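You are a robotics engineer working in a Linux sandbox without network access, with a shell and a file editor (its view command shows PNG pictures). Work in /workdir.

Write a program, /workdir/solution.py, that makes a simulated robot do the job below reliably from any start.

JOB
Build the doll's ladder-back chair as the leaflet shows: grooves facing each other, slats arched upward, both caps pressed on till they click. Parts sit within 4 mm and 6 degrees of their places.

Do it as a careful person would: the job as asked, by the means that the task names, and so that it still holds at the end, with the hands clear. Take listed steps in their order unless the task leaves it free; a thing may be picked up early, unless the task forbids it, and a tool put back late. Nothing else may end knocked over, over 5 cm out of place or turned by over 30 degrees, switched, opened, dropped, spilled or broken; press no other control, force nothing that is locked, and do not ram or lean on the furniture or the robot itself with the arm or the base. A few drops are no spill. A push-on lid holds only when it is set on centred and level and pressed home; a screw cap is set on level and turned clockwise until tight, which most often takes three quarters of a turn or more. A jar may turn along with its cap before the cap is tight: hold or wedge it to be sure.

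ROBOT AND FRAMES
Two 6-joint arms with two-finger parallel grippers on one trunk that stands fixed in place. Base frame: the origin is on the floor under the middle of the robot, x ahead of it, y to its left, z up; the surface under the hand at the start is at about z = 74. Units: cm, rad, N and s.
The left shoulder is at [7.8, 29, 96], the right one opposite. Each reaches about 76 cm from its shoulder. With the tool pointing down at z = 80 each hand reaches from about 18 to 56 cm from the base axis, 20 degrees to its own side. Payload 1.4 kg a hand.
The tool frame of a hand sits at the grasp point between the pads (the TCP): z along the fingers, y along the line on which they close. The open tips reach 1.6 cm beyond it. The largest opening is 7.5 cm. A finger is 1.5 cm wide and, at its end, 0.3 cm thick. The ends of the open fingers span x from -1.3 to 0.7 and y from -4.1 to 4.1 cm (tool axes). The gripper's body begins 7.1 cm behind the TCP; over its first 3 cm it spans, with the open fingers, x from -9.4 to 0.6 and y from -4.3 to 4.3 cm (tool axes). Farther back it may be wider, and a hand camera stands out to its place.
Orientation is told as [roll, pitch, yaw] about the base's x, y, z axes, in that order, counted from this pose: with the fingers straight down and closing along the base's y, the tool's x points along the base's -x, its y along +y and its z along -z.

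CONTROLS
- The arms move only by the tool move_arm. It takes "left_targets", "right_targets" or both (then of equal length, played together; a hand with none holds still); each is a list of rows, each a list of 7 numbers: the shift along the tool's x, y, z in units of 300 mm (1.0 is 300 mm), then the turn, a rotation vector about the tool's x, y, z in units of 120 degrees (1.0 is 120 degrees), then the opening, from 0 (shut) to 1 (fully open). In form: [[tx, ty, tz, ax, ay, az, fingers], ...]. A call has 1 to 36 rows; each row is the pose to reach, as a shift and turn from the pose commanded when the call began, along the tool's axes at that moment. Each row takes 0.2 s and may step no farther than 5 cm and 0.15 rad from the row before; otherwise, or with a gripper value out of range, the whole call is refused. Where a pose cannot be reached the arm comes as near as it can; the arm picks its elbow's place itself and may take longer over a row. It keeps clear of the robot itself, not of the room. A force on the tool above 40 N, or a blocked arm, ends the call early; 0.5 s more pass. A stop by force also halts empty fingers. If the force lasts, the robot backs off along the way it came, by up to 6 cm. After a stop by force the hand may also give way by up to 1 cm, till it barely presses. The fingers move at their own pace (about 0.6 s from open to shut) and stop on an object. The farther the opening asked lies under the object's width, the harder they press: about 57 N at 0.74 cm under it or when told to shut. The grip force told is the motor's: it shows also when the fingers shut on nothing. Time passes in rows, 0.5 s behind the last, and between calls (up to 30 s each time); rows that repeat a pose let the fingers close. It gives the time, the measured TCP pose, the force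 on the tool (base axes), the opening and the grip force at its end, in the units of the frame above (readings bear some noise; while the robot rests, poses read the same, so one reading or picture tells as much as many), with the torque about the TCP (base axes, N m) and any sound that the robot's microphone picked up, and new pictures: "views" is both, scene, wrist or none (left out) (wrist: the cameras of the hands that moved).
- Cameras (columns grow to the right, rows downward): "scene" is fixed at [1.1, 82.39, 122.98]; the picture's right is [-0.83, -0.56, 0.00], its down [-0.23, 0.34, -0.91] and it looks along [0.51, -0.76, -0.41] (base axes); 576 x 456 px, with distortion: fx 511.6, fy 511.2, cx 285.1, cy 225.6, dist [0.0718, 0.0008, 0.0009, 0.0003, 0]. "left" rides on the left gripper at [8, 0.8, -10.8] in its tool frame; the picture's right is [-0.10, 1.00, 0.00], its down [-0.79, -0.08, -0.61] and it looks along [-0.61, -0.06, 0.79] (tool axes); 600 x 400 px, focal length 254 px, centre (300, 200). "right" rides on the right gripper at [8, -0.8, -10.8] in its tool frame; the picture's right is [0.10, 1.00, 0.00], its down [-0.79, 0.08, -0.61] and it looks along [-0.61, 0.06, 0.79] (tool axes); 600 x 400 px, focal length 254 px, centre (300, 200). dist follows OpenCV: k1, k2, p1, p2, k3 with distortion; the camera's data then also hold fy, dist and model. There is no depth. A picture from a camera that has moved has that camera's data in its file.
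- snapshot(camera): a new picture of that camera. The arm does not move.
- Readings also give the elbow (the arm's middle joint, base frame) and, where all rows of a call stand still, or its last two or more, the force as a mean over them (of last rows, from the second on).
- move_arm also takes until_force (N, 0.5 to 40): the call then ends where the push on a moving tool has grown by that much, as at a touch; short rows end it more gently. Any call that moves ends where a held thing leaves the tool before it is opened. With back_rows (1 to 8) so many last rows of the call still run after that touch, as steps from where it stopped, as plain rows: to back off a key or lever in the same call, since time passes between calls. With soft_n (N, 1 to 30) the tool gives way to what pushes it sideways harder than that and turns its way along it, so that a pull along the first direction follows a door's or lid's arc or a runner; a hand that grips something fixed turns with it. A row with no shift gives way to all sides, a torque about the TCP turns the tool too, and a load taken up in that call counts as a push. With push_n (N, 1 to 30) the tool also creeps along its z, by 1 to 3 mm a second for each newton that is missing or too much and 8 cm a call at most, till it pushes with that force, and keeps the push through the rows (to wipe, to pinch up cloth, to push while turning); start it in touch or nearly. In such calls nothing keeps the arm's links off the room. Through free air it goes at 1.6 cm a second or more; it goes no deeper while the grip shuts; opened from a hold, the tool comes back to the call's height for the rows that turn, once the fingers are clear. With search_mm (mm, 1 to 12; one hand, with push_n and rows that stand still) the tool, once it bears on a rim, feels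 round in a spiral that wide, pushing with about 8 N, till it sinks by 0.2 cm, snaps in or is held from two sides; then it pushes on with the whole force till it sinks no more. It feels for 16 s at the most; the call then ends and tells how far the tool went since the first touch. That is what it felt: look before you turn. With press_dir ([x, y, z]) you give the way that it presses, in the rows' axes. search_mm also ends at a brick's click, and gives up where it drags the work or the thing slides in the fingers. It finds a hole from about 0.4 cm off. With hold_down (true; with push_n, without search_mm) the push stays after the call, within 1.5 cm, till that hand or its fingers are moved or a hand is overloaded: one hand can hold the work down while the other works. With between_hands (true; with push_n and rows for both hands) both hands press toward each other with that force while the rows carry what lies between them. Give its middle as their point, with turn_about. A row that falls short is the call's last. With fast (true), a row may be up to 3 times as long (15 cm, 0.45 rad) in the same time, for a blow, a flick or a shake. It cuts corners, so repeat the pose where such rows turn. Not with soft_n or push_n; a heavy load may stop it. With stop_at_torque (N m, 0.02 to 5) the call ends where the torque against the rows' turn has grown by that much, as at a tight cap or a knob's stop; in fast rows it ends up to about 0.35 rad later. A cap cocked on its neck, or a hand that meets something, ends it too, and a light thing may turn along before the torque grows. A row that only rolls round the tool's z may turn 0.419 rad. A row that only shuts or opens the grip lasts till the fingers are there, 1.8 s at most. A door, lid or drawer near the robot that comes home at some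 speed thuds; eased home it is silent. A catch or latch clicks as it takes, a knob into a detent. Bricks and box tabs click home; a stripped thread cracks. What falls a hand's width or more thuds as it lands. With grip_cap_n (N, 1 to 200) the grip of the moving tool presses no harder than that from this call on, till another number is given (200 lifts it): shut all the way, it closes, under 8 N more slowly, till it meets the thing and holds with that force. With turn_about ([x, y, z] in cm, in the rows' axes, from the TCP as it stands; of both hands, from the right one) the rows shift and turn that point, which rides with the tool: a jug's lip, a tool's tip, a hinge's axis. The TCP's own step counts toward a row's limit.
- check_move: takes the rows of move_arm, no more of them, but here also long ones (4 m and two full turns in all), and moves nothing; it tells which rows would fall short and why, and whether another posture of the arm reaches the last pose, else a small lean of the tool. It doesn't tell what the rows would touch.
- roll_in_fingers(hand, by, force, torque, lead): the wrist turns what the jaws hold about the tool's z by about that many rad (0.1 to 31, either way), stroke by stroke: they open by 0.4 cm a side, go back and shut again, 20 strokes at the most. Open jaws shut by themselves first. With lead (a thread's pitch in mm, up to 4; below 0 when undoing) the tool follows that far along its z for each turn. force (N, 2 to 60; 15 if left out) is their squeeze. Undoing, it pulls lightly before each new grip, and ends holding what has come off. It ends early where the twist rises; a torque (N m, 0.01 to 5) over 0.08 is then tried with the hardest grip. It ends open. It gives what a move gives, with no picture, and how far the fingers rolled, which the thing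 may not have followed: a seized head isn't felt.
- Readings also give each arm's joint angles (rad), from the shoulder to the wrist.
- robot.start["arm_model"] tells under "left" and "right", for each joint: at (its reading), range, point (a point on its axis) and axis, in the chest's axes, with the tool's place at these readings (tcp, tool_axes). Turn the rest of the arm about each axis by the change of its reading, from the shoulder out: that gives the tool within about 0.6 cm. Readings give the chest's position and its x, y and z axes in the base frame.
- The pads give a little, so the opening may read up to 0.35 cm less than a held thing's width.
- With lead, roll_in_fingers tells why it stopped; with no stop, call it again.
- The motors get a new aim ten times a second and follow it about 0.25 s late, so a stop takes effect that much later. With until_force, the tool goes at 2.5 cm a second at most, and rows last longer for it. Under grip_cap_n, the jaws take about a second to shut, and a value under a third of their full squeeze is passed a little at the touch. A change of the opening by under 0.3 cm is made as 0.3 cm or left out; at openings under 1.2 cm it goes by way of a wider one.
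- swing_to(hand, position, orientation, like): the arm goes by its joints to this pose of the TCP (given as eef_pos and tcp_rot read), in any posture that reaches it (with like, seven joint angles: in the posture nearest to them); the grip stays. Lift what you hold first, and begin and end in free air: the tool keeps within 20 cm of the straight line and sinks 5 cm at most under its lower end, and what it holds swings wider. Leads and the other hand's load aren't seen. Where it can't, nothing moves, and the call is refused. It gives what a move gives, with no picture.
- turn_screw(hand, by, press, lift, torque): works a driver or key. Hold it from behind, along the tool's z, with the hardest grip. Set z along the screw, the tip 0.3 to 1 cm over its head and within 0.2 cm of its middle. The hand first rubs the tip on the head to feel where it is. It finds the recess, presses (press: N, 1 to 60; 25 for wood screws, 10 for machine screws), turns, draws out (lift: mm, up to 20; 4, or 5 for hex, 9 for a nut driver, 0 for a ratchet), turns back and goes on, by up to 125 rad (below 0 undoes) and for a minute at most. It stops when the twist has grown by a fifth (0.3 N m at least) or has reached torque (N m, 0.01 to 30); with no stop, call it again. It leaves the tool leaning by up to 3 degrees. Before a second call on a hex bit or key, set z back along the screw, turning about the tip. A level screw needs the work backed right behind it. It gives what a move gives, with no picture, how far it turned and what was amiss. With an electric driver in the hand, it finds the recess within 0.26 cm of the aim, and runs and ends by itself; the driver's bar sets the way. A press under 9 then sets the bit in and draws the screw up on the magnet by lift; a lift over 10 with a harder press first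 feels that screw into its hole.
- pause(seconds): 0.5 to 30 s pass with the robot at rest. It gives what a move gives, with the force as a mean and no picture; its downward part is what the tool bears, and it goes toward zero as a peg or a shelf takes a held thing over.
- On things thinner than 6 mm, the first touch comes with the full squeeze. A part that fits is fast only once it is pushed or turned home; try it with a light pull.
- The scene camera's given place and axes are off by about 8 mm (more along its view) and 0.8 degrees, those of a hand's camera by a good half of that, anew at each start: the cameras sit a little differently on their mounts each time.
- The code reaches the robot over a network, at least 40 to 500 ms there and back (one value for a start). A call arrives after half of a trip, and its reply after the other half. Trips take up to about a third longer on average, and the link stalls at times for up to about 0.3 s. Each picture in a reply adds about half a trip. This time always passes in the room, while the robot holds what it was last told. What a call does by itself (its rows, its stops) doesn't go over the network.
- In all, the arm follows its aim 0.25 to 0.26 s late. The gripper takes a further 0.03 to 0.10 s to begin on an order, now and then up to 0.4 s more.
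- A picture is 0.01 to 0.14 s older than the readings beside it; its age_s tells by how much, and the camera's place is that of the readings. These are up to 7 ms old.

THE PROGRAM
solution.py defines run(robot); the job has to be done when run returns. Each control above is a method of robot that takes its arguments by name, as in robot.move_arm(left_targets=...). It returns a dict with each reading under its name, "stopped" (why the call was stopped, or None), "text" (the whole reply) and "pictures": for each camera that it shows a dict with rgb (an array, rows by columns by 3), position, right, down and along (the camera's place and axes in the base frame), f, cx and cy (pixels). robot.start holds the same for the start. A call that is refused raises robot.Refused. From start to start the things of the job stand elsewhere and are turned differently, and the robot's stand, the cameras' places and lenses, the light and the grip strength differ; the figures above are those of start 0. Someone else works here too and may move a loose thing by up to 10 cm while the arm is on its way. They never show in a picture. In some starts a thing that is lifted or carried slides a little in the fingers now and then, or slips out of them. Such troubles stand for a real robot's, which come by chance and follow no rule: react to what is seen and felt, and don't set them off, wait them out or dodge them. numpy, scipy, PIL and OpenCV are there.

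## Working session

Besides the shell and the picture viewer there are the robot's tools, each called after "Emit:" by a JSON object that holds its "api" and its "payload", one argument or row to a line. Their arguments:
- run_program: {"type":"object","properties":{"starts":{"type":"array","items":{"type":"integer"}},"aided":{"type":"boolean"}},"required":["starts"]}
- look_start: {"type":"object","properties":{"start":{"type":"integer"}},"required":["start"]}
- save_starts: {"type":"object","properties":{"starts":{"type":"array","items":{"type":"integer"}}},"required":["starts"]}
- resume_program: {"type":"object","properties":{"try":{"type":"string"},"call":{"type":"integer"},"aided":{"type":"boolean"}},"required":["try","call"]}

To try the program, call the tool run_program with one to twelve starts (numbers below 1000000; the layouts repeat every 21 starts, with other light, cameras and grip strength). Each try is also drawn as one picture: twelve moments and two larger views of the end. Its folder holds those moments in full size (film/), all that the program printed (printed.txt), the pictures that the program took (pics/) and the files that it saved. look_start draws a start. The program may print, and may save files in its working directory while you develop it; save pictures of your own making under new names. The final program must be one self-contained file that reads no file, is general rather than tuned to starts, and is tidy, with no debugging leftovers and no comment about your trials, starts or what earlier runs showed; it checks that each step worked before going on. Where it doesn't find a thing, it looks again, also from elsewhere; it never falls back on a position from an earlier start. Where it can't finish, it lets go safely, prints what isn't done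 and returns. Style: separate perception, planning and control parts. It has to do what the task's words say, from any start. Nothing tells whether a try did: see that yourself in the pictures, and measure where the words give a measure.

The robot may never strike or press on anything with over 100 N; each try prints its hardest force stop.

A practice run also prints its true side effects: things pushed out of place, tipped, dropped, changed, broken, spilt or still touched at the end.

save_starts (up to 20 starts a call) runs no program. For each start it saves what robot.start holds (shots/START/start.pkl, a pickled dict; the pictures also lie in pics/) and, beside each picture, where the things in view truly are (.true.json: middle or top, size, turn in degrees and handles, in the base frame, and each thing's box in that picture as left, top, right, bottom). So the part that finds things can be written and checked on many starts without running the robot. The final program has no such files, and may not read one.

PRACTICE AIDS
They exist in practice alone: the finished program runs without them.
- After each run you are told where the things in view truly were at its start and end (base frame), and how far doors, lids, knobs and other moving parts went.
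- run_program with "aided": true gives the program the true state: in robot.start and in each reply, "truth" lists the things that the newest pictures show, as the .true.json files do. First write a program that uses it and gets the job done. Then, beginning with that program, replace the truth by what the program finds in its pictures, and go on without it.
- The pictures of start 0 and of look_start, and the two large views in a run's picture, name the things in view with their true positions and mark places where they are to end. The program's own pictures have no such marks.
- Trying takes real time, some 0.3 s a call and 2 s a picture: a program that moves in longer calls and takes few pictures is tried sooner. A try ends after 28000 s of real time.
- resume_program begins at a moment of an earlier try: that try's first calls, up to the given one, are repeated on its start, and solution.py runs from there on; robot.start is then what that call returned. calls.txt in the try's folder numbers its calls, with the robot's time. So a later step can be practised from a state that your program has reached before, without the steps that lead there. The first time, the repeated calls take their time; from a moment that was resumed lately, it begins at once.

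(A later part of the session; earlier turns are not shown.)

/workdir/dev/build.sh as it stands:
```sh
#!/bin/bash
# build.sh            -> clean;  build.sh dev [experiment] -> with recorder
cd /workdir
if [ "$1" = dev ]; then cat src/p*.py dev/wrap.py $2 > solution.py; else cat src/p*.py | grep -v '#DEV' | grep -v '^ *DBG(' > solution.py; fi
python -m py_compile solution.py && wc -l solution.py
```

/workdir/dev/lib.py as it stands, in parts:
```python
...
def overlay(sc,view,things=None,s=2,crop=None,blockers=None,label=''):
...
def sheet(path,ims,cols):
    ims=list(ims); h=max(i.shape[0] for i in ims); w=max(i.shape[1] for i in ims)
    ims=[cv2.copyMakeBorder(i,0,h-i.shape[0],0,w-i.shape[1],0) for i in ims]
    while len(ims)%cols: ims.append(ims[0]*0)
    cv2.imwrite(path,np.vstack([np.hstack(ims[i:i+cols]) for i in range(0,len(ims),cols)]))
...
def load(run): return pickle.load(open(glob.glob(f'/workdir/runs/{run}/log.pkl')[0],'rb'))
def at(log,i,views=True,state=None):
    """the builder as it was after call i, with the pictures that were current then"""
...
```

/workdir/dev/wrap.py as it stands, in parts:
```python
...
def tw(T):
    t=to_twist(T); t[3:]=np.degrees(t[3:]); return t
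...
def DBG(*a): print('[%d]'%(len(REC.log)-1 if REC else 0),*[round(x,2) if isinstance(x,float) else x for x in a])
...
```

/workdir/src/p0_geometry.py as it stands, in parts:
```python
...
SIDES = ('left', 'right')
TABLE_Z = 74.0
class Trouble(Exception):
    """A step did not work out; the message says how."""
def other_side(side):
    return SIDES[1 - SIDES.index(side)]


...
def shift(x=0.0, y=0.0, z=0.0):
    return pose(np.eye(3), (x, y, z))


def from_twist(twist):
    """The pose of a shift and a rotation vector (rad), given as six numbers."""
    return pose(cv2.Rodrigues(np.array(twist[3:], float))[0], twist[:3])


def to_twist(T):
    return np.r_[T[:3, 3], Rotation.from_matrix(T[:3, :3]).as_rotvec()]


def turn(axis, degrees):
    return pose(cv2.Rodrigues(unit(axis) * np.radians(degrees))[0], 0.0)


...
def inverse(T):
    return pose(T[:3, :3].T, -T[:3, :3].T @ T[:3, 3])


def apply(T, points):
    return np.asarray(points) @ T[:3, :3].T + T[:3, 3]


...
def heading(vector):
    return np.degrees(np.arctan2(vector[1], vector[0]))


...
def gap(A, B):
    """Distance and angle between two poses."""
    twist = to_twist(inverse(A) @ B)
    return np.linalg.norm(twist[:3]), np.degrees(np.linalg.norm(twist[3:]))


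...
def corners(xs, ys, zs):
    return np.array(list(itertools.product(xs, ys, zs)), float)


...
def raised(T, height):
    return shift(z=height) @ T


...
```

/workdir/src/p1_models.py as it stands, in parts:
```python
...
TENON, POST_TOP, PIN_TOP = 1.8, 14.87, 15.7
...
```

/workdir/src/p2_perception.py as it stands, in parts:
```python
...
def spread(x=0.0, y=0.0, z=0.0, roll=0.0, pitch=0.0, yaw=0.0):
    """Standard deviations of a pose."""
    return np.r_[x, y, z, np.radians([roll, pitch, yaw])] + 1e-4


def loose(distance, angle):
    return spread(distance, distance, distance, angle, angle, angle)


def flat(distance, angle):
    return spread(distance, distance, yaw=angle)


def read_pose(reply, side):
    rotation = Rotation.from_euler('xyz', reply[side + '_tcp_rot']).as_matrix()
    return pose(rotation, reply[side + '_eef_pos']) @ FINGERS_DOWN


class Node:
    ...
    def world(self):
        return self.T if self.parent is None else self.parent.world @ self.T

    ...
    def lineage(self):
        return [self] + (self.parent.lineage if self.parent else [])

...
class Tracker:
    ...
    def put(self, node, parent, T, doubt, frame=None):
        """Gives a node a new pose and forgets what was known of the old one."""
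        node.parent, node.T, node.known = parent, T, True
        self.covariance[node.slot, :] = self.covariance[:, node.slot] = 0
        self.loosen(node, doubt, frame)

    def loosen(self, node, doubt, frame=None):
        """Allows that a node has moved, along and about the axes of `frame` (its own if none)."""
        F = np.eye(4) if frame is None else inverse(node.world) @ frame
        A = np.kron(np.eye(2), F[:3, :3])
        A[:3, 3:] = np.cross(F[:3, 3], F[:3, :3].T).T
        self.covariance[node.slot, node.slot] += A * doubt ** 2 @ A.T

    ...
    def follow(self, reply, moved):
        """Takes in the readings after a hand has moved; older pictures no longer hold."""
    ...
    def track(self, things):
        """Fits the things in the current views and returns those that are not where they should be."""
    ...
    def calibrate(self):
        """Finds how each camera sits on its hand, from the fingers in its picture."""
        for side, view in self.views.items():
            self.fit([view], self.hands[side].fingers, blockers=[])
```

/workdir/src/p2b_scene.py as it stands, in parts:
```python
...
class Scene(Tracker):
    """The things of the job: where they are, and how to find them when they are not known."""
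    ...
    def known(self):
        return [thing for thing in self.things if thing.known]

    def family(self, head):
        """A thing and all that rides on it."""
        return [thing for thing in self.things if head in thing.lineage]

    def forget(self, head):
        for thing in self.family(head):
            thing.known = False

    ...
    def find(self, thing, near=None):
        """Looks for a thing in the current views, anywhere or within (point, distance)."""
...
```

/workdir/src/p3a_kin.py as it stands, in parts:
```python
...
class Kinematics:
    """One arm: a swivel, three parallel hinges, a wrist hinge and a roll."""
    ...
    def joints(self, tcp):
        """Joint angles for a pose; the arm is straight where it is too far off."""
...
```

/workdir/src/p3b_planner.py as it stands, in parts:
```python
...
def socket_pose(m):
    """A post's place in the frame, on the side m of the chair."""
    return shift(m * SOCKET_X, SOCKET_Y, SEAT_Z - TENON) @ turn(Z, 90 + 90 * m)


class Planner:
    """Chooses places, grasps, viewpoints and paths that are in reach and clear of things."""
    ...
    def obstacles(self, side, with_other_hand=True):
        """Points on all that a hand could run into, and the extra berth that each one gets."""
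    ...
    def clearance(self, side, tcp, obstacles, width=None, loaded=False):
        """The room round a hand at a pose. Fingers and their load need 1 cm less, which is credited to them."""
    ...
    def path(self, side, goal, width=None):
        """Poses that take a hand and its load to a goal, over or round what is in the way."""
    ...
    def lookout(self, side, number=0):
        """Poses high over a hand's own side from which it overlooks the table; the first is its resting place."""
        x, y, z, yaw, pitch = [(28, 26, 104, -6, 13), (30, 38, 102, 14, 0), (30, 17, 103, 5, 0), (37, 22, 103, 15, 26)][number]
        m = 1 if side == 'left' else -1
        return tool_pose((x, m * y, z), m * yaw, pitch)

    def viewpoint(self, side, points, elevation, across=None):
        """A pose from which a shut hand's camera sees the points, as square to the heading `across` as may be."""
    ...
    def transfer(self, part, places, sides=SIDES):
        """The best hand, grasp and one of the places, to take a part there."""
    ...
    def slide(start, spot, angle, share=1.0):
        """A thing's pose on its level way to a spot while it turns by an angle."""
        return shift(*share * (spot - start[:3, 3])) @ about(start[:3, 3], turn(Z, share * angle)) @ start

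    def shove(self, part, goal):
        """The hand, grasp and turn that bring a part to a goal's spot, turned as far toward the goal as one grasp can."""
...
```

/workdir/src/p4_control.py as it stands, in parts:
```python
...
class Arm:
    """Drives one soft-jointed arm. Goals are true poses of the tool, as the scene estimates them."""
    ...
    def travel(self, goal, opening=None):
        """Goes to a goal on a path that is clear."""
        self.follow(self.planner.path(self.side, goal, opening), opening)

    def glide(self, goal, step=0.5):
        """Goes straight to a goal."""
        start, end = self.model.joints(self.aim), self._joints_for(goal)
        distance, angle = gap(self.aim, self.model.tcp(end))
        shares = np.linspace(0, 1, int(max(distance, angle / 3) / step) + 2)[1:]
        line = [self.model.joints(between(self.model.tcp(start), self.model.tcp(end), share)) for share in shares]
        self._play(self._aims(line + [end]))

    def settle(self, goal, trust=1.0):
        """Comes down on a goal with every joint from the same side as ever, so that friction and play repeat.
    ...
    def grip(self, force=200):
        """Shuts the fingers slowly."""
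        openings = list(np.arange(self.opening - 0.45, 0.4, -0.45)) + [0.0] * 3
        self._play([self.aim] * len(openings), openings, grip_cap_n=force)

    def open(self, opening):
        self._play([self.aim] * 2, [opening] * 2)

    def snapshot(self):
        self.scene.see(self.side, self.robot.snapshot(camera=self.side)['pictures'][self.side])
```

```bash
cd /workdir/src && cat > p5_job.py <<'E'


# =============================================================================
# The job
# =============================================================================

class Builder:
    """Carries out the leaflet's steps and checks each of them."""

    IN_HAND = spread(0.15, 0.06, 0.15, 0.7, 2.5, 0.7)

    def __init__(self, robot):
        self.scene = Scene(robot.start)
        self.planner = Planner(robot.start, self.scene)
        self.arms = {side: Arm(robot, side, self.planner) for side in SIDES}
        self.frame = self.scene.frame
        self.done = []

    # ---- Looking

    def look(self, sides, things=None):
        """Takes pictures and updates the scene. Returns the things that are not where they were thought to be."""
        for side in sides:
            if side not in self.scene.views:
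                self.arms[side].snapshot()
        astray = self.scene.track(self.scene.known() if things is None else things)
        if astray: DBG('astray', [(t.kind, round(t.match, 2)) for t in astray])  #DEV
        return astray

    def survey(self, wanted):
        """Looks over the table, from more places if need be, till the wanted things are found."""
        scene = self.scene
        for number in range(4):
            for arm in self.arms.values():
                arm.travel(self.planner.lookout(arm.side, number), 0.0)
            for thing in self.look(SIDES):
                scene.forget(thing)
            for thing in scene.boards + [scene.frame, scene.pad] + scene.caps:
                if not thing.known:
                    scene.find(thing)
            if all(thing.known for thing in wanted):
                return
        raise Trouble('could not find the ' + ', '.join(thing.kind for thing in wanted if not thing.known))

    def chair(self):
        return self.scene.family(self.frame)

    def watch(self, worker, points, elevation):
        """Brings the idle hand's camera to where it sees the points from the side."""
        arm = self.arms[other_side(worker.side)]
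        across = heading(np.mean(points, 0) - worker.hand.camera.position)
        goal = self.planner.viewpoint(arm.side, points, elevation, across)
        arm.travel(goal, 0.0)

    # ---- Handling

    def reach(self, arm, goal, opening=None):
        """Takes a hand to a goal; the other one steps back first if it is in the way."""
        other = self.arms[other_side(arm.side)]
        rooms = [self.planner.clearance(arm.side, goal, self.planner.obstacles(arm.side, both), opening, True) for both in (True, False)]
        if rooms[0] < min(rooms[1], self.planner.ROOM_TO_PASS):
            other.travel(self.planner.lookout(other.side))
        arm.travel(goal, opening)

    def pick(self, arm, part, grasp, lift):
        scene = self.scene
        top = apply(part.world, part.shape.vertices)[:, 2].max()
        rise = top + 3.2 - (part.world @ grasp.T)[2, 3]
        self.reach(arm, raised(part.world @ grasp.T, rise + 1), grasp.opening)
        arm.settle(raised(part.world @ grasp.T, rise))
        scene.loosen(part.lineage[-1], flat(0.3, 2), shift(*part.position))
        for attempt in range(5):
            if part in self.look([arm.side]):
                raise Trouble(f'the {part.kind} is not where it was')
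            goal = raised(part.world @ grasp.T, 0.4)
            miss = np.abs(to_twist(inverse(goal) @ arm.tcp)[:3])
            DBG('pick', part.kind, tw(inverse(goal) @ arm.tcp), part.match)
            if (miss < (0.22, 0.12, 0.22)).all():
                break
            arm.settle(goal, 0.7)
        arm.glide(part.world @ grasp.T, 0.2)
        off = to_twist(inverse(part.world @ grasp.T) @ arm.tcp) * (1, 0, 1, 0, 1, 0)
        arm.grip()
        DBG('grip', arm.hand.width, arm.force, off)
        if abs(arm.hand.width - grasp.width) > 0.3:
            raise Trouble(f'the fingers did not close on the {part.kind}')
        scene.put(part, arm.hand.tcp, inverse(grasp.T @ from_twist(off)), self.IN_HAND, arm.tcp)
        arm.glide(raised(arm.tcp, lift + 0.6))

    def let_go(self, arm, part, parent, T, doubt, opening):
        arm.open(opening)
        self.scene.put(part, parent, T, doubt)

    def on_table(self, T):
        return shift(*T[:2, 3], TABLE_Z) @ turn(Z, heading(T[:3, 0]))

    def bring_frame(self):
        """Sets the frame down where both arms can work on it."""
        for _ in range(5):
            site = self.planner.site()
            distance, angle = gap(self.frame.world, site)
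            if distance < 1.5 and angle < 8:
                return
            side, grasp, angle = self.planner.shove(self.frame, site)
            DBG('shove', side, grasp.T[:3, 3], angle, site[:2, 3])
            arm = self.arms[side]
            self.pick(arm, self.frame, grasp, 1.5)
            start = self.on_table(self.frame.world)
            count = int(max(distance / 1.2, abs(angle) / 5)) + 2
            way = [self.planner.slide(start, site[:3, 3], angle, share) @ inverse(self.frame.T) for share in np.linspace(0, 1, count)]
            arm.follow([raised(T, 1.8) for T in way])
            arm.settle(raised(way[-1], 0.8))
            arm.glide(raised(way[-1], -0.1), 0.25)
            self.let_go(arm, self.frame, None, self.on_table(self.frame.world), flat(0.3, 2), grasp.opening)
            arm.glide(raised(arm.tcp, 4), 1.0)
            self.look([side])
E
cat > ../dev/x_post.py <<'E'
def main(robot):
    b=Builder(robot); sc=b.scene; sc.calibrate(); b.survey(sc.things); b.bring_frame()
    post=sc.posts[1]; F=sc.frame
    side,grasp,n=b.planner.transfer(post,[F.world@socket_pose(m) for m in (-1,1)]); m=(-1,1)[n]; arm=b.arms[side]
    DBG(side,m,tw(grasp.T))
    b.pick(arm,post,grasp,3.5)
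    b.look([side],[post]); DBG('in hand',tw(grasp.T@post.T),post.match)
    mouth=lambda: F.world@socket_pose(m)@shift(z=TENON)
    G=lambda T: mouth()@T@inverse(post.T)
    b.reach(arm,G(shift(z=2.5)))
    b.watch(arm,apply(mouth(),corners((-.5,.5),(-.5,.5),(0.1,2))),35)
    def show(tag):
        F0=F.world
        b.look(SIDES,[F,post]); DBG(tag,tw(inverse(mouth())@post.world),'frame',tw(inverse(F0)@F.world),'F',arm.force,post.match,F.match)
    arm.settle(G(shift(z=1.2))); show('high')
    for off in ((0,0),(0.1,0),(0,0.1),(0.15,-0.15),(0,0)):
        for k in range(3):
            arm.settle(G(shift(*off,0.25)),0.6); show('hover')
            if np.abs((inverse(mouth())@post.world)[:2,3]-off).max()<.05: break
        arm.glide(G(shift(*off,-0.3)),0.15)
        sc.loosen(F,spread(.1,.1,.03,.5,.5,1)); sc.loosen(post,b.IN_HAND/3,arm.tcp); sc.loosen(arm.hand.tcp,loose(.1,.5)); show('DOWN')
        arm.glide(raised(arm.tcp,1.2)); sc.put(F,None,b.on_table(F.world),flat(.2,2))
E
../dev/build.sh dev dev/x_post.py
```

```text
1415 solution.py
```

Emit:
{"api": "run_program", "payload": {
  "starts": [0],
  "aided": true
}}

```text
start 0: the program ran to its end; ended at 180 s after 98 calls; force stops 0; side effects: dollchair post1 is still touched; picture: runs/009_start0/film.png
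truly, at the start (base frame, cm): doll chair frame middle [51.3, 9.6, 78.2], turned 40.0 degrees; grooved post middle [52.6, 34.6, 82.6], turned 176.0 degrees; grooved post middle [52.1, -18.8, 82.6], turned 167.0 degrees; arched slat middle [40.4, 46.5, 76.6], turned -94.0 degrees; arched slat middle [47.3, 46.0, 76.6], turned -94.0 degrees; arched slat middle [54.3, 45.5, 76.6], turned -94.0 degrees; seat pad middle [46.9, -26.3, 75.7], turned 148.0 degrees; post cap middle [30.9, 40.5, 75.2], turned 72.0 degrees; post cap middle [35.0, -18.3, 76.0], turned -107.0 degrees; parts board middle [44.9, -23.3, 75.3], turned -103.0 degrees; parts board middle [47.0, 41.0, 75.3], turned -94.0 degrees
truly, at the end (base frame, cm): doll chair frame middle [35.5, 1.6, 78.2], turned -91.0 degrees; grooved post middle [52.6, 34.6, 82.6], turned 176.0 degrees; grooved post middle [39.0, 3.7, 91.0], turned -88.0 degrees; arched slat middle [40.4, 46.5, 76.6], turned -94.0 degrees; arched slat middle [47.3, 46.0, 76.6], turned -94.0 degrees; arched slat middle [54.3, 45.5, 76.6], turned -94.0 degrees; seat pad middle [46.8, -26.3, 75.7], turned 148.0 degrees; post cap middle [30.9, 40.5, 75.2], turned 72.0 degrees; post cap middle [34.9, -18.3, 76.0], turned -107.0 degrees; parts board middle [47.0, 41.0, 75.3], turned -94.0 degrees; parts board middle [44.9, -23.2, 75.3], turned -103.0 degrees; leaflet middle [73.3, -0.2, 87.3], turned -84.0 degrees
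[-0.36 -0.01  0.54] [-0.13 -0.   -0.14  0.   -0.    0.  ]
[30] in hand [-0.43  0.   -0.32  0.12  2.09  0.08] 0.82
[36] high [-0.06 -0.75  1.26 -1.88 -1.8  -1.73] frame [ 0.01  0.03 -0.    0.    0.    0.05] F [-1.   0.3  1. ] 0.66 0.74
[39] hover [ 0.17 -0.09 -0.18 -0.64 -0.05 -0.14] frame [-0.   -0.    0.    0.   -0.   -0.01] F [1.4 0.2 1.1] 0.65 0.7
[42] hover [-0.03 -0.17  0.11 -0.08  0.1  -0.22] frame [ 0.  0.  0. -0.  0. -0.] F [ 0.9 -0.1  0.8] 0.66 0.71
[45] hover [ 0.08  0.05  0.5  -0.04  0.03 -0.65] frame [ 0.    0.   -0.   -0.    0.    0.01] F [-0.1 -0.4  0.6] 0.66 0.72
[48] DOWN [ 0.08 -0.08 -0.11 -0.42  0.04 -0.59] frame [-0.02 -0.01  0.   -0.03  0.06  0.06] F [ 0.3 -0.3  1. ] 0.69 0.7
[52] hover [ 0.3  -0.11 -0.1  -0.46 -0.08 -0.19] frame [0.01 0.01 0.   0.   0.   0.  ] F [-0.1 -0.1  0. ] 0.67 0.7
[55] hover [ 0.07 -0.05  0.38  0.15 -0.23 -0.27] frame [-0.  0. -0. -0. -0. -0.] F [-0.2  0.2  0.1] 0.67 0.71
[58] hover [-0.11  0.03  0.23 -0.1   0.33 -0.31] frame [ 0.    0.   -0.    0.   -0.   -0.01] F [0.3 0.2 0.2] 0.68 0.71
[61] DOWN [ 0.06  0.08 -0.28 -0.08  0.36 -0.57] frame [ 0.01  0.03  0.    0.01  0.   -0.01] F [-0.4  0.9  1.6] 0.68 0.69
[65] hover [-0.1   0.26  0.09 -0.01  0.58 -0.29] frame [ 0.   -0.   -0.    0.   -0.    0.01] F [-1.   0.5 -0.8] 0.67 0.7
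[68] hover [-0.05  0.07  0.39 -0.01  0.09 -0.12] frame [-0.    0.    0.   -0.    0.    0.01] F [-0.8 -0.4  0.3] 0.68 0.7
[71] DOWN [ 0.27  0.07 -0.18 -0.23 -0.39 -0.17] frame [ 0.    0.01 -0.   -0.   -0.03  0.01] F [-0.7  0.7  1.1] 0.68 0.69
[75] hover [ 0.3  -0.09  0.22  0.1  -0.76  0.19] frame [-0.02 -0.03  0.    0.    0.   -0.1 ] F [-0.6 -0.2  0.4] 0.66 0.69
[78] hover [ 0.11 -0.25  0.07 -0.15 -0.11 -0.1 ] frame [0.01 0.   0.   0.   0.   0.01] F [-0.1  0.2 -0.1] 0.66 0.7
[81] hover [ 0.05 -0.32  0.06 -0.1   0.11 -0.08] frame [-0.   -0.    0.    0.    0.    0.01] F [-0.5 -0.2 -0.2] 0.66 0.7
[84] DOWN [ 0.04 -0.22 -0.05 -0.04  0.43 -0.04] frame [ 0.01  0.01  0.    0.03 -0.03 -0.02] F [0.2 0.  0.4] 0.66 0.7
[88] hover [ 0.09  0.05  0.44  0.4  -0.37 -0.19] frame [-0.   -0.    0.    0.   -0.    0.03] F [0.2 0.  0.3] 0.68 0.71
[91] hover [-0.12  0.06  0.13 -0.14  0.41 -0.14] frame [ 0.  0. -0.  0. -0. -0.] F [ 0.6 -0.4  0.3] 0.68 0.71
[94] hover [-0.12  0.04  0.19 -0.    0.1   0.09] frame [-0.  0. -0. -0. -0.  0.] F [-0.7  0.3  0.3] 0.67 0.71
[97] DOWN [ 0.24 -0.01 -0.2  -0.32  0.   -0.04] frame [-0.01 -0.01  0.01 -0.06 -0.   -0.  ] F [-0.5  1.5  0.1] 0.68 0.7
calls 99 pics 49 wall 473 cpu 49
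```

```bash
cd /workdir; head -22 runs/009_start0/printed.txt; cat > dev/show.py <<'E'
from lib import *
# show.py run cols scale [crop=node:radius] calls...
log=load(sys.argv[1]); cols=int(sys.argv[2]); s=float(sys.argv[3]); ims=[]; crop=None; plain=False
for a in sys.argv[4:]:
    if a=='plain': plain=True; continue
    if a.startswith('crop='): crop=a[5:].split(':') if a[5:] else None; continue
    i=int(a); j=i
    while j+1<len(log) and log[j+1]['name']=='snapshot': j+=1
    b=at(log,i,state=j); sc=b.scene; h=list(log[i]['r']['pictures'])[0]
    c=None if not crop else (apply(sc.things[int(crop[0])].world,[float(x) for x in crop[2:5]] or [0,0,0]),int(crop[1]))
    ims.append(overlay(sc,sc.views[h],things=[] if plain else None,s=s,crop=c,label=f'{i} {h}'))
sheet('../tmp/a.png',ims,cols)
E
cd dev; python show.py 009_start0 3 1 8 17 28 30 60 61
```

```text
[4] shove left [-0.22  3.26  9.67] -130.5 [35.5  1. ]
[7] pick frame [-0.75  0.12 -2.21  0.4   0.98 -1.38] 0.74
[9] pick frame [-0.03 -0.12  0.05 -0.16  0.18 -0.15] 0.72
[11] grip 2.09 [0.78 0.04 2.32] [ 0.02 -0.   -0.05 -0.    0.    0.  ]
[19] right -1 [   0.      0.     11.6  -168.04    0.     64.51]
[22] pick post [-4.71 -0.4  -4.89  0.8  -0.45 -1.87] 0.85
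[24] pick post [ 0.13 -0.16  0.08  0.25  0.26 -0.08] 0.83
[26] pick post [ 0.11 -0.04  0.12 -0.01  0.05  0.13] 0.84
[28] grip 1.4 [-0.36 -0.01  0.54] [-0.13 -0.   -0.14  0.   -0.    0.  ]
[30] in hand [-0.43  0.   -0.32  0.12  2.09  0.08] 0.82
[36] high [-0.06 -0.75  1.26 -1.88 -1.8  -1.73] frame [ 0.01  0.03 -0.    0.    0.    0.05] F [-1.   0.3  1. ] 0.66 0.74
[39] hover [ 0.17 -0.09 -0.18 -0.64 -0.05 -0.14] frame [-0.   -0.    0.    0.   -0.   -0.01] F [1.4 0.2 1.1] 0.65 0.7
[42] hover [-0.03 -0.17  0.11 -0.08  0.1  -0.22] frame [ 0.  0.  0. -0.  0. -0.] F [ 0.9 -0.1  0.8] 0.66 0.71
[45] hover [ 0.08  0.05  0.5  -0.04  0.03 -0.65] frame [ 0.    0.   -0.   -0.    0.    0.01] F [-0.1 -0.4  0.6] 0.66 0.72
[48] DOWN [ 0.08 -0.08 -0.11 -0.42  0.04 -0.59] frame [-0.02 -0.01  0.   -0.03  0.06  0.06] F [ 0.3 -0.3  1. ] 0.69 0.7
[52] hover [ 0.3  -0.11 -0.1  -0.46 -0.08 -0.19] frame [0.01 0.01 0.   0.   0.   0.  ] F [-0.1 -0.1  0. ] 0.67 0.7
[55] hover [ 0.07 -0.05  0.38  0.15 -0.23 -0.27] frame [-0.  0. -0. -0. -0. -0.] F [-0.2  0.2  0.1] 0.67 0.71
[58] hover [-0.11  0.03  0.23 -0.1   0.33 -0.31] frame [ 0.    0.   -0.    0.   -0.   -0.01] F [0.3 0.2 0.2] 0.68 0.71
[61] DOWN [ 0.06  0.08 -0.28 -0.08  0.36 -0.57] frame [ 0.01  0.03  0.    0.01  0.   -0.01] F [-0.4  0.9  1.6] 0.68 0.69
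[65] hover [-0.1   0.26  0.09 -0.01  0.58 -0.29] frame [ 0.   -0.   -0.    0.   -0.    0.01] F [-1.   0.5 -0.8] 0.67 0.7
[68] hover [-0.05  0.07  0.39 -0.01  0.09 -0.12] frame [-0.    0.    0.   -0.    0.    0.01] F [-0.8 -0.4  0.3] 0.68 0.7
[71] DOWN [ 0.27  0.07 -0.18 -0.23 -0.39 -0.17] frame [ 0.    0.01 -0.   -0.   -0.03  0.01] F [-0.7  0.7  1.1] 0.68 0.69Traceback (most recent call last):
  File "/workdir/dev/show.py", line 9, in <module>
    b=at(log,i,state=j); sc=b.scene; h=list(log[i]['r']['pictures'])[0]
                                       ~~~~~~~~~~~~~~~~~~~~~~~~~~~~~^^^
IndexError: list index out of range
```

View /workdir/tmp/a.png

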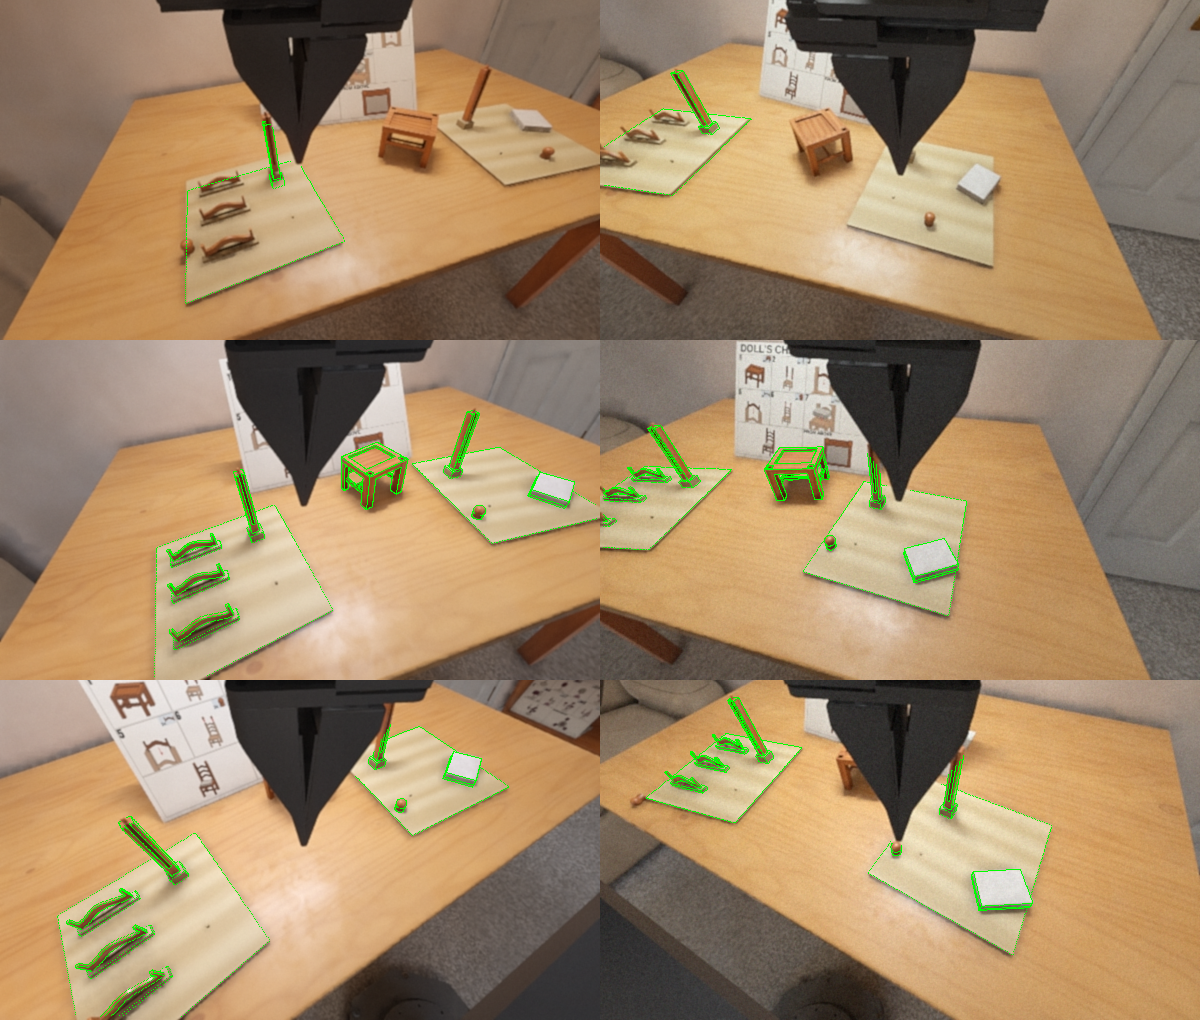

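```bash
cd /workdir/dev; rm ../tmp/a.png; python show.py 009_start0 3 1 9 70 71 && mv ../tmp/a.png ../tmp/b.png && python show.py 009_start0 6 5 crop=3:30 70 71 97 plain 70 71 97 && python -c "
import cv2,numpy as np
a=cv2.imread('../tmp/a.png');b=cv2.imread('../tmp/b.png');cv2.imwrite('../tmp/a.png',np.vstack([b,a[:,:1800]]))"; python - <<'E'
from lib import *
log=load('009_start0')
for i in (39,45,48,61,68,71,84,94,97):
    print(i,[(t['centre'],t['foot_top_z'],t['yaw']) for t in log[i]['r']['truth'] if t['name'] in('doll chair frame','grooved post') and t['centre'][0]<45])
E
```

```text
39 [([35.5, 1.6, 78.2], [74.0, 82.5], -91.0), ([39.1, 3.9, 90.4], [82.5, 98.2], -90.0)]
45 [([35.5, 1.6, 78.2], [74.0, 82.5], -91.0), ([39.2, 3.9, 91.1], [83.2, 98.9], -90.0)]
48 [([35.5, 1.6, 78.2], [74.0, 82.5], -91.0), ([39.1, 4.0, 90.4], [82.6, 98.3], -90.0)]
61 [([35.5, 1.6, 78.2], [74.0, 82.5], -91.0), ([39.2, 4.0, 90.3], [82.5, 98.2], -89.0)]
68 [([35.5, 1.6, 78.2], [74.0, 82.5], -91.0), ([39.2, 4.1, 91.1], [83.2, 99.0], -88.0)]
71 [([35.5, 1.6, 78.2], [74.0, 82.5], -91.0), ([39.1, 4.0, 90.3], [82.5, 98.2], -88.0)]
84 [([35.5, 1.6, 78.2], [74.0, 82.5], -91.0), ([38.8, 4.0, 90.6], [82.7, 98.4], -88.0)]
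94 [([35.5, 1.6, 78.2], [74.0, 82.5], -91.0), ([39.2, 4.1, 90.9], [83.0, 98.8], -88.0)]
97 [([35.5, 1.6, 78.2], [74.0, 82.5], -91.0), ([39.1, 3.9, 90.4], [82.5, 98.3], -88.0)]
```

View /workdir/tmp/a.png

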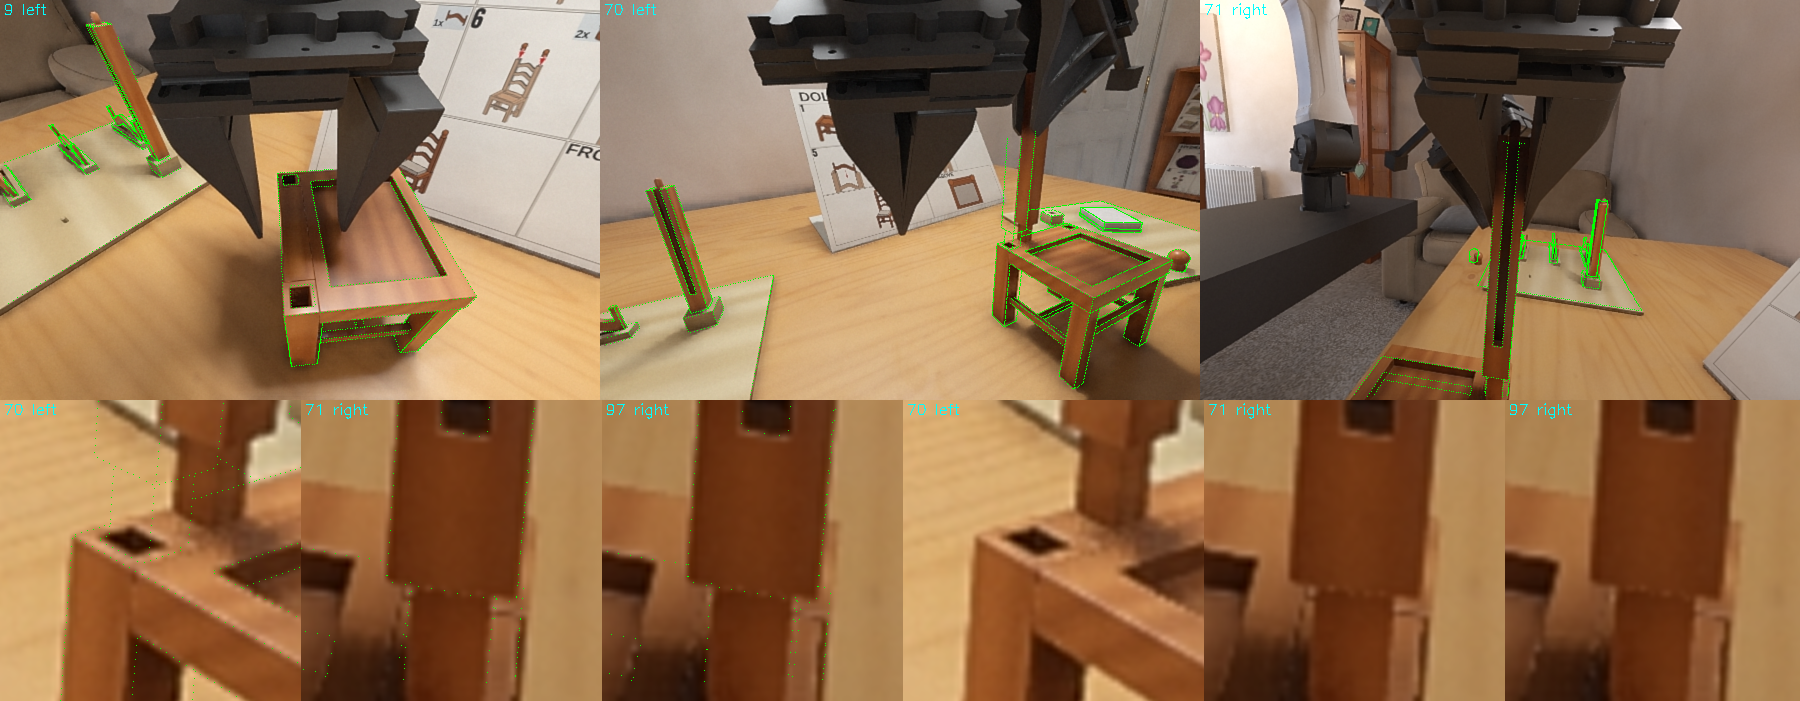

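```bash
cd /workdir/dev; cat > lag.py <<'E'
from lib import *
log=load(sys.argv[1]); h=sys.argv[2]; K=Kinematics(log[0]['r'],h); q0=None
for i in range(int(sys.argv[3]),min(len(log),int(sys.argv[4]))):
    l=log[i]
    if l['name']=='move_arm' and h+'_targets' in l['kw']:
        aim=l['state']['arms'][h][0]; qc=K.joints(aim); q=K.joints(read_pose(l['r'],h)); q0=qc if q0 is None else q0
        print(i,l['stack'][-2][:6].ljust(6),l['r']['time_s'],'dcmd',np.round(1e3*(qc-q0)).astype(int),'lag',np.round(1e3*(qc-q),1)); q0=qc
E
python lag.py 009_start0 right 20 99; python - <<'E'
import os,glob
f=sorted(glob.glob('/workdir/runs/009_start0/pics/*.png')); t=[os.path.getmtime(x) for x in f]; print([round(b-a,1) for a,b in zip(t,t[1:])])
E
```

```text
20 follow 70.9 dcmd [0 0 0 0 0 0] lag [  7.4   7.5   0.  -11.9 -11.8 -10.8]
21 settle 73.2 dcmd [ -3   8  30 -35   5  -1] lag [-3.4 11.3  4.5 -3.8  3.2 -8.5]
23 settle 77.1 dcmd [   2   88  159 -243   13  -36] lag [-3.3 10.6  0.4 -2.9  4.  -8.7]
25 settle 80.2 dcmd [ 2 -2  0 -3  1 -1] lag [-2.9 10.4 -3.5  3.   4.  -5.8]
27 glide  82.0 dcmd [  1   5   5 -11  -1   1] lag [-2.5 14.   1.2 -5.8  4.5 -4.6]
28 grip   90.5 dcmd [0 0 0 0 0 0] lag [-1.2  9.7 -3.3  5.5 -0.4 -3. ]
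29 glide  93.2 dcmd [ -2 -63 -84 145   4  -4] lag [ -1.  -10.  -17.1   6.8   1.9  -6.8]
32 follow 103.5 dcmd [ 360   66 -392  475  918 1119] lag [ -0.7  11.1 -10.9   7.5   9.8   8.2]
34 settle 109.8 dcmd [ -1  13  48 -60  -4  13] lag [-9.  13.   5.1 -4.2 13.1 -0.9]
37 settle 113.2 dcmd [-18 -21  85 -86  28  46] lag [-5.8  5.6  4.1 -6.8  9.1 -5.1]
40 settle 116.7 dcmd [ 4 -3 -6  5 -6  3] lag [-6.6 11.3 -1.7 -2.5  9.3 -2.9]
43 settle 120.3 dcmd [ -2   4 -12  12   2   7] lag [-2.7 13.   3.9 -7.6  6.3 -0.4]
46 glide  122.9 dcmd [ -1   8  17 -20   6   9] lag [-3.2 18.  -2.9 -3.1  6.3  4.9]
49 glide  125.4 dcmd [ -1 -12 -34  42   1  -6] lag [ -2.    6.7 -17.7   6.8   4.1  -2.2]
50 settle 127.9 dcmd [  1   4  27 -29  -1  12] lag [-5.5 11.1 -3.3 -7.7 11.1 -7.1]
53 settle 131.7 dcmd [ 5 -1 -7  6 -5  4] lag [-6.7 12.7  1.7 -9.6 11.8 -3.7]
56 settle 135.0 dcmd [-4  2  1 -1  8  6] lag [ -7.4   8.6   8.7 -10.5  12.2  -1.3]
59 glide  137.5 dcmd [ 0  3 12 -9 -2  8] lag [-4.5 12.8 -4.5  5.8  8.4  7.1]
62 glide  140.0 dcmd [ -2  -9 -29  30   3 -10] lag [-3.2  2.3 -7.6  0.1  9.7 -5.5]
63 settle 142.5 dcmd [ 3 13  5 -9 -1 10] lag [-3.7  9.8  1.7 -1.2  8.6 -4.3]
66 settle 146.3 dcmd [  4   2 -12  18  -5   6] lag [-3.1 12.6  2.1 -3.9  4.5 -3.9]
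69 glide  149.1 dcmd [ -1   4  20 -22   2   4] lag [-3.8 13.3 -2.5 -4.5  7.4 -2.2]
72 glide  151.6 dcmd [  0  -8 -34  46  -1  -2] lag [ -3.2   8.2 -25.5  20.7   6.1  -1.3]
73 settle 154.1 dcmd [  3  -9  48 -47   3  -2] lag [-6.3  9.5  4.7 -5.8 11.9 -6.2]
76 settle 157.6 dcmd [ -2  -8  16 -19   7  -6] lag [-5.2  8.5  4.8 -7.   9.5 -5.7]
79 settle 161.2 dcmd [-2 -2 -4  5  2  4] lag [-7.2 11.1 -5.   2.3 10.3 -1.7]
82 glide  163.5 dcmd [ -2   5   9 -11   0   4] lag [-6.4 15.5  0.2 -3.7  7.9  1.2]
85 glide  166.0 dcmd [  0 -11 -41  48   2  -4] lag [-4.8  4.4 -3.5 -6.6  7.9 -3.7]
86 settle 168.5 dcmd [  1  19   7 -18  -4   3] lag [-6.5 15.4 -3.5 -0.4 12.7 -3.9]
89 settle 171.9 dcmd [-4  3  4 -5 11  2] lag [-3.5 10.4 -1.9  2.8  6.  -2.3]
92 settle 175.5 dcmd [ 2  0 -6 11 -4  3] lag [-5.9  7.5  5.8 -3.8 10.6 -5.8]
95 glide  178.0 dcmd [  0   1  17 -16  -3   1] lag [-2.2  9.5  2.  -5.2  7.3 -3.7]
98 glide  180.4 dcmd [ -3  -6 -39  49   2  -1] lag [-2.8  3.1 -6.8  2.2  7.8 -5.1]
[0.0, 0.0, 0.0, 0.0, 0.0, 0.0, 0.0, 0.0, 0.0, 0.0, 0.0, 0.0, 0.0, 0.0, 0.0, 0.0, 0.0, 0.0, 0.0, 0.0, 0.0, 0.0, 0.0, 0.0, 0.0, 0.0, 0.0, 0.0, 0.0, 0.0, 0.0, 0.0, 0.0, 0.0, 0.0, 0.0, 0.0, 0.0, 0.0, 0.0, 0.0, 0.0, 0.0, 0.0, 0.0, 0.0, 0.0, 0.0, 0.0, 0.0, 0.0]
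```

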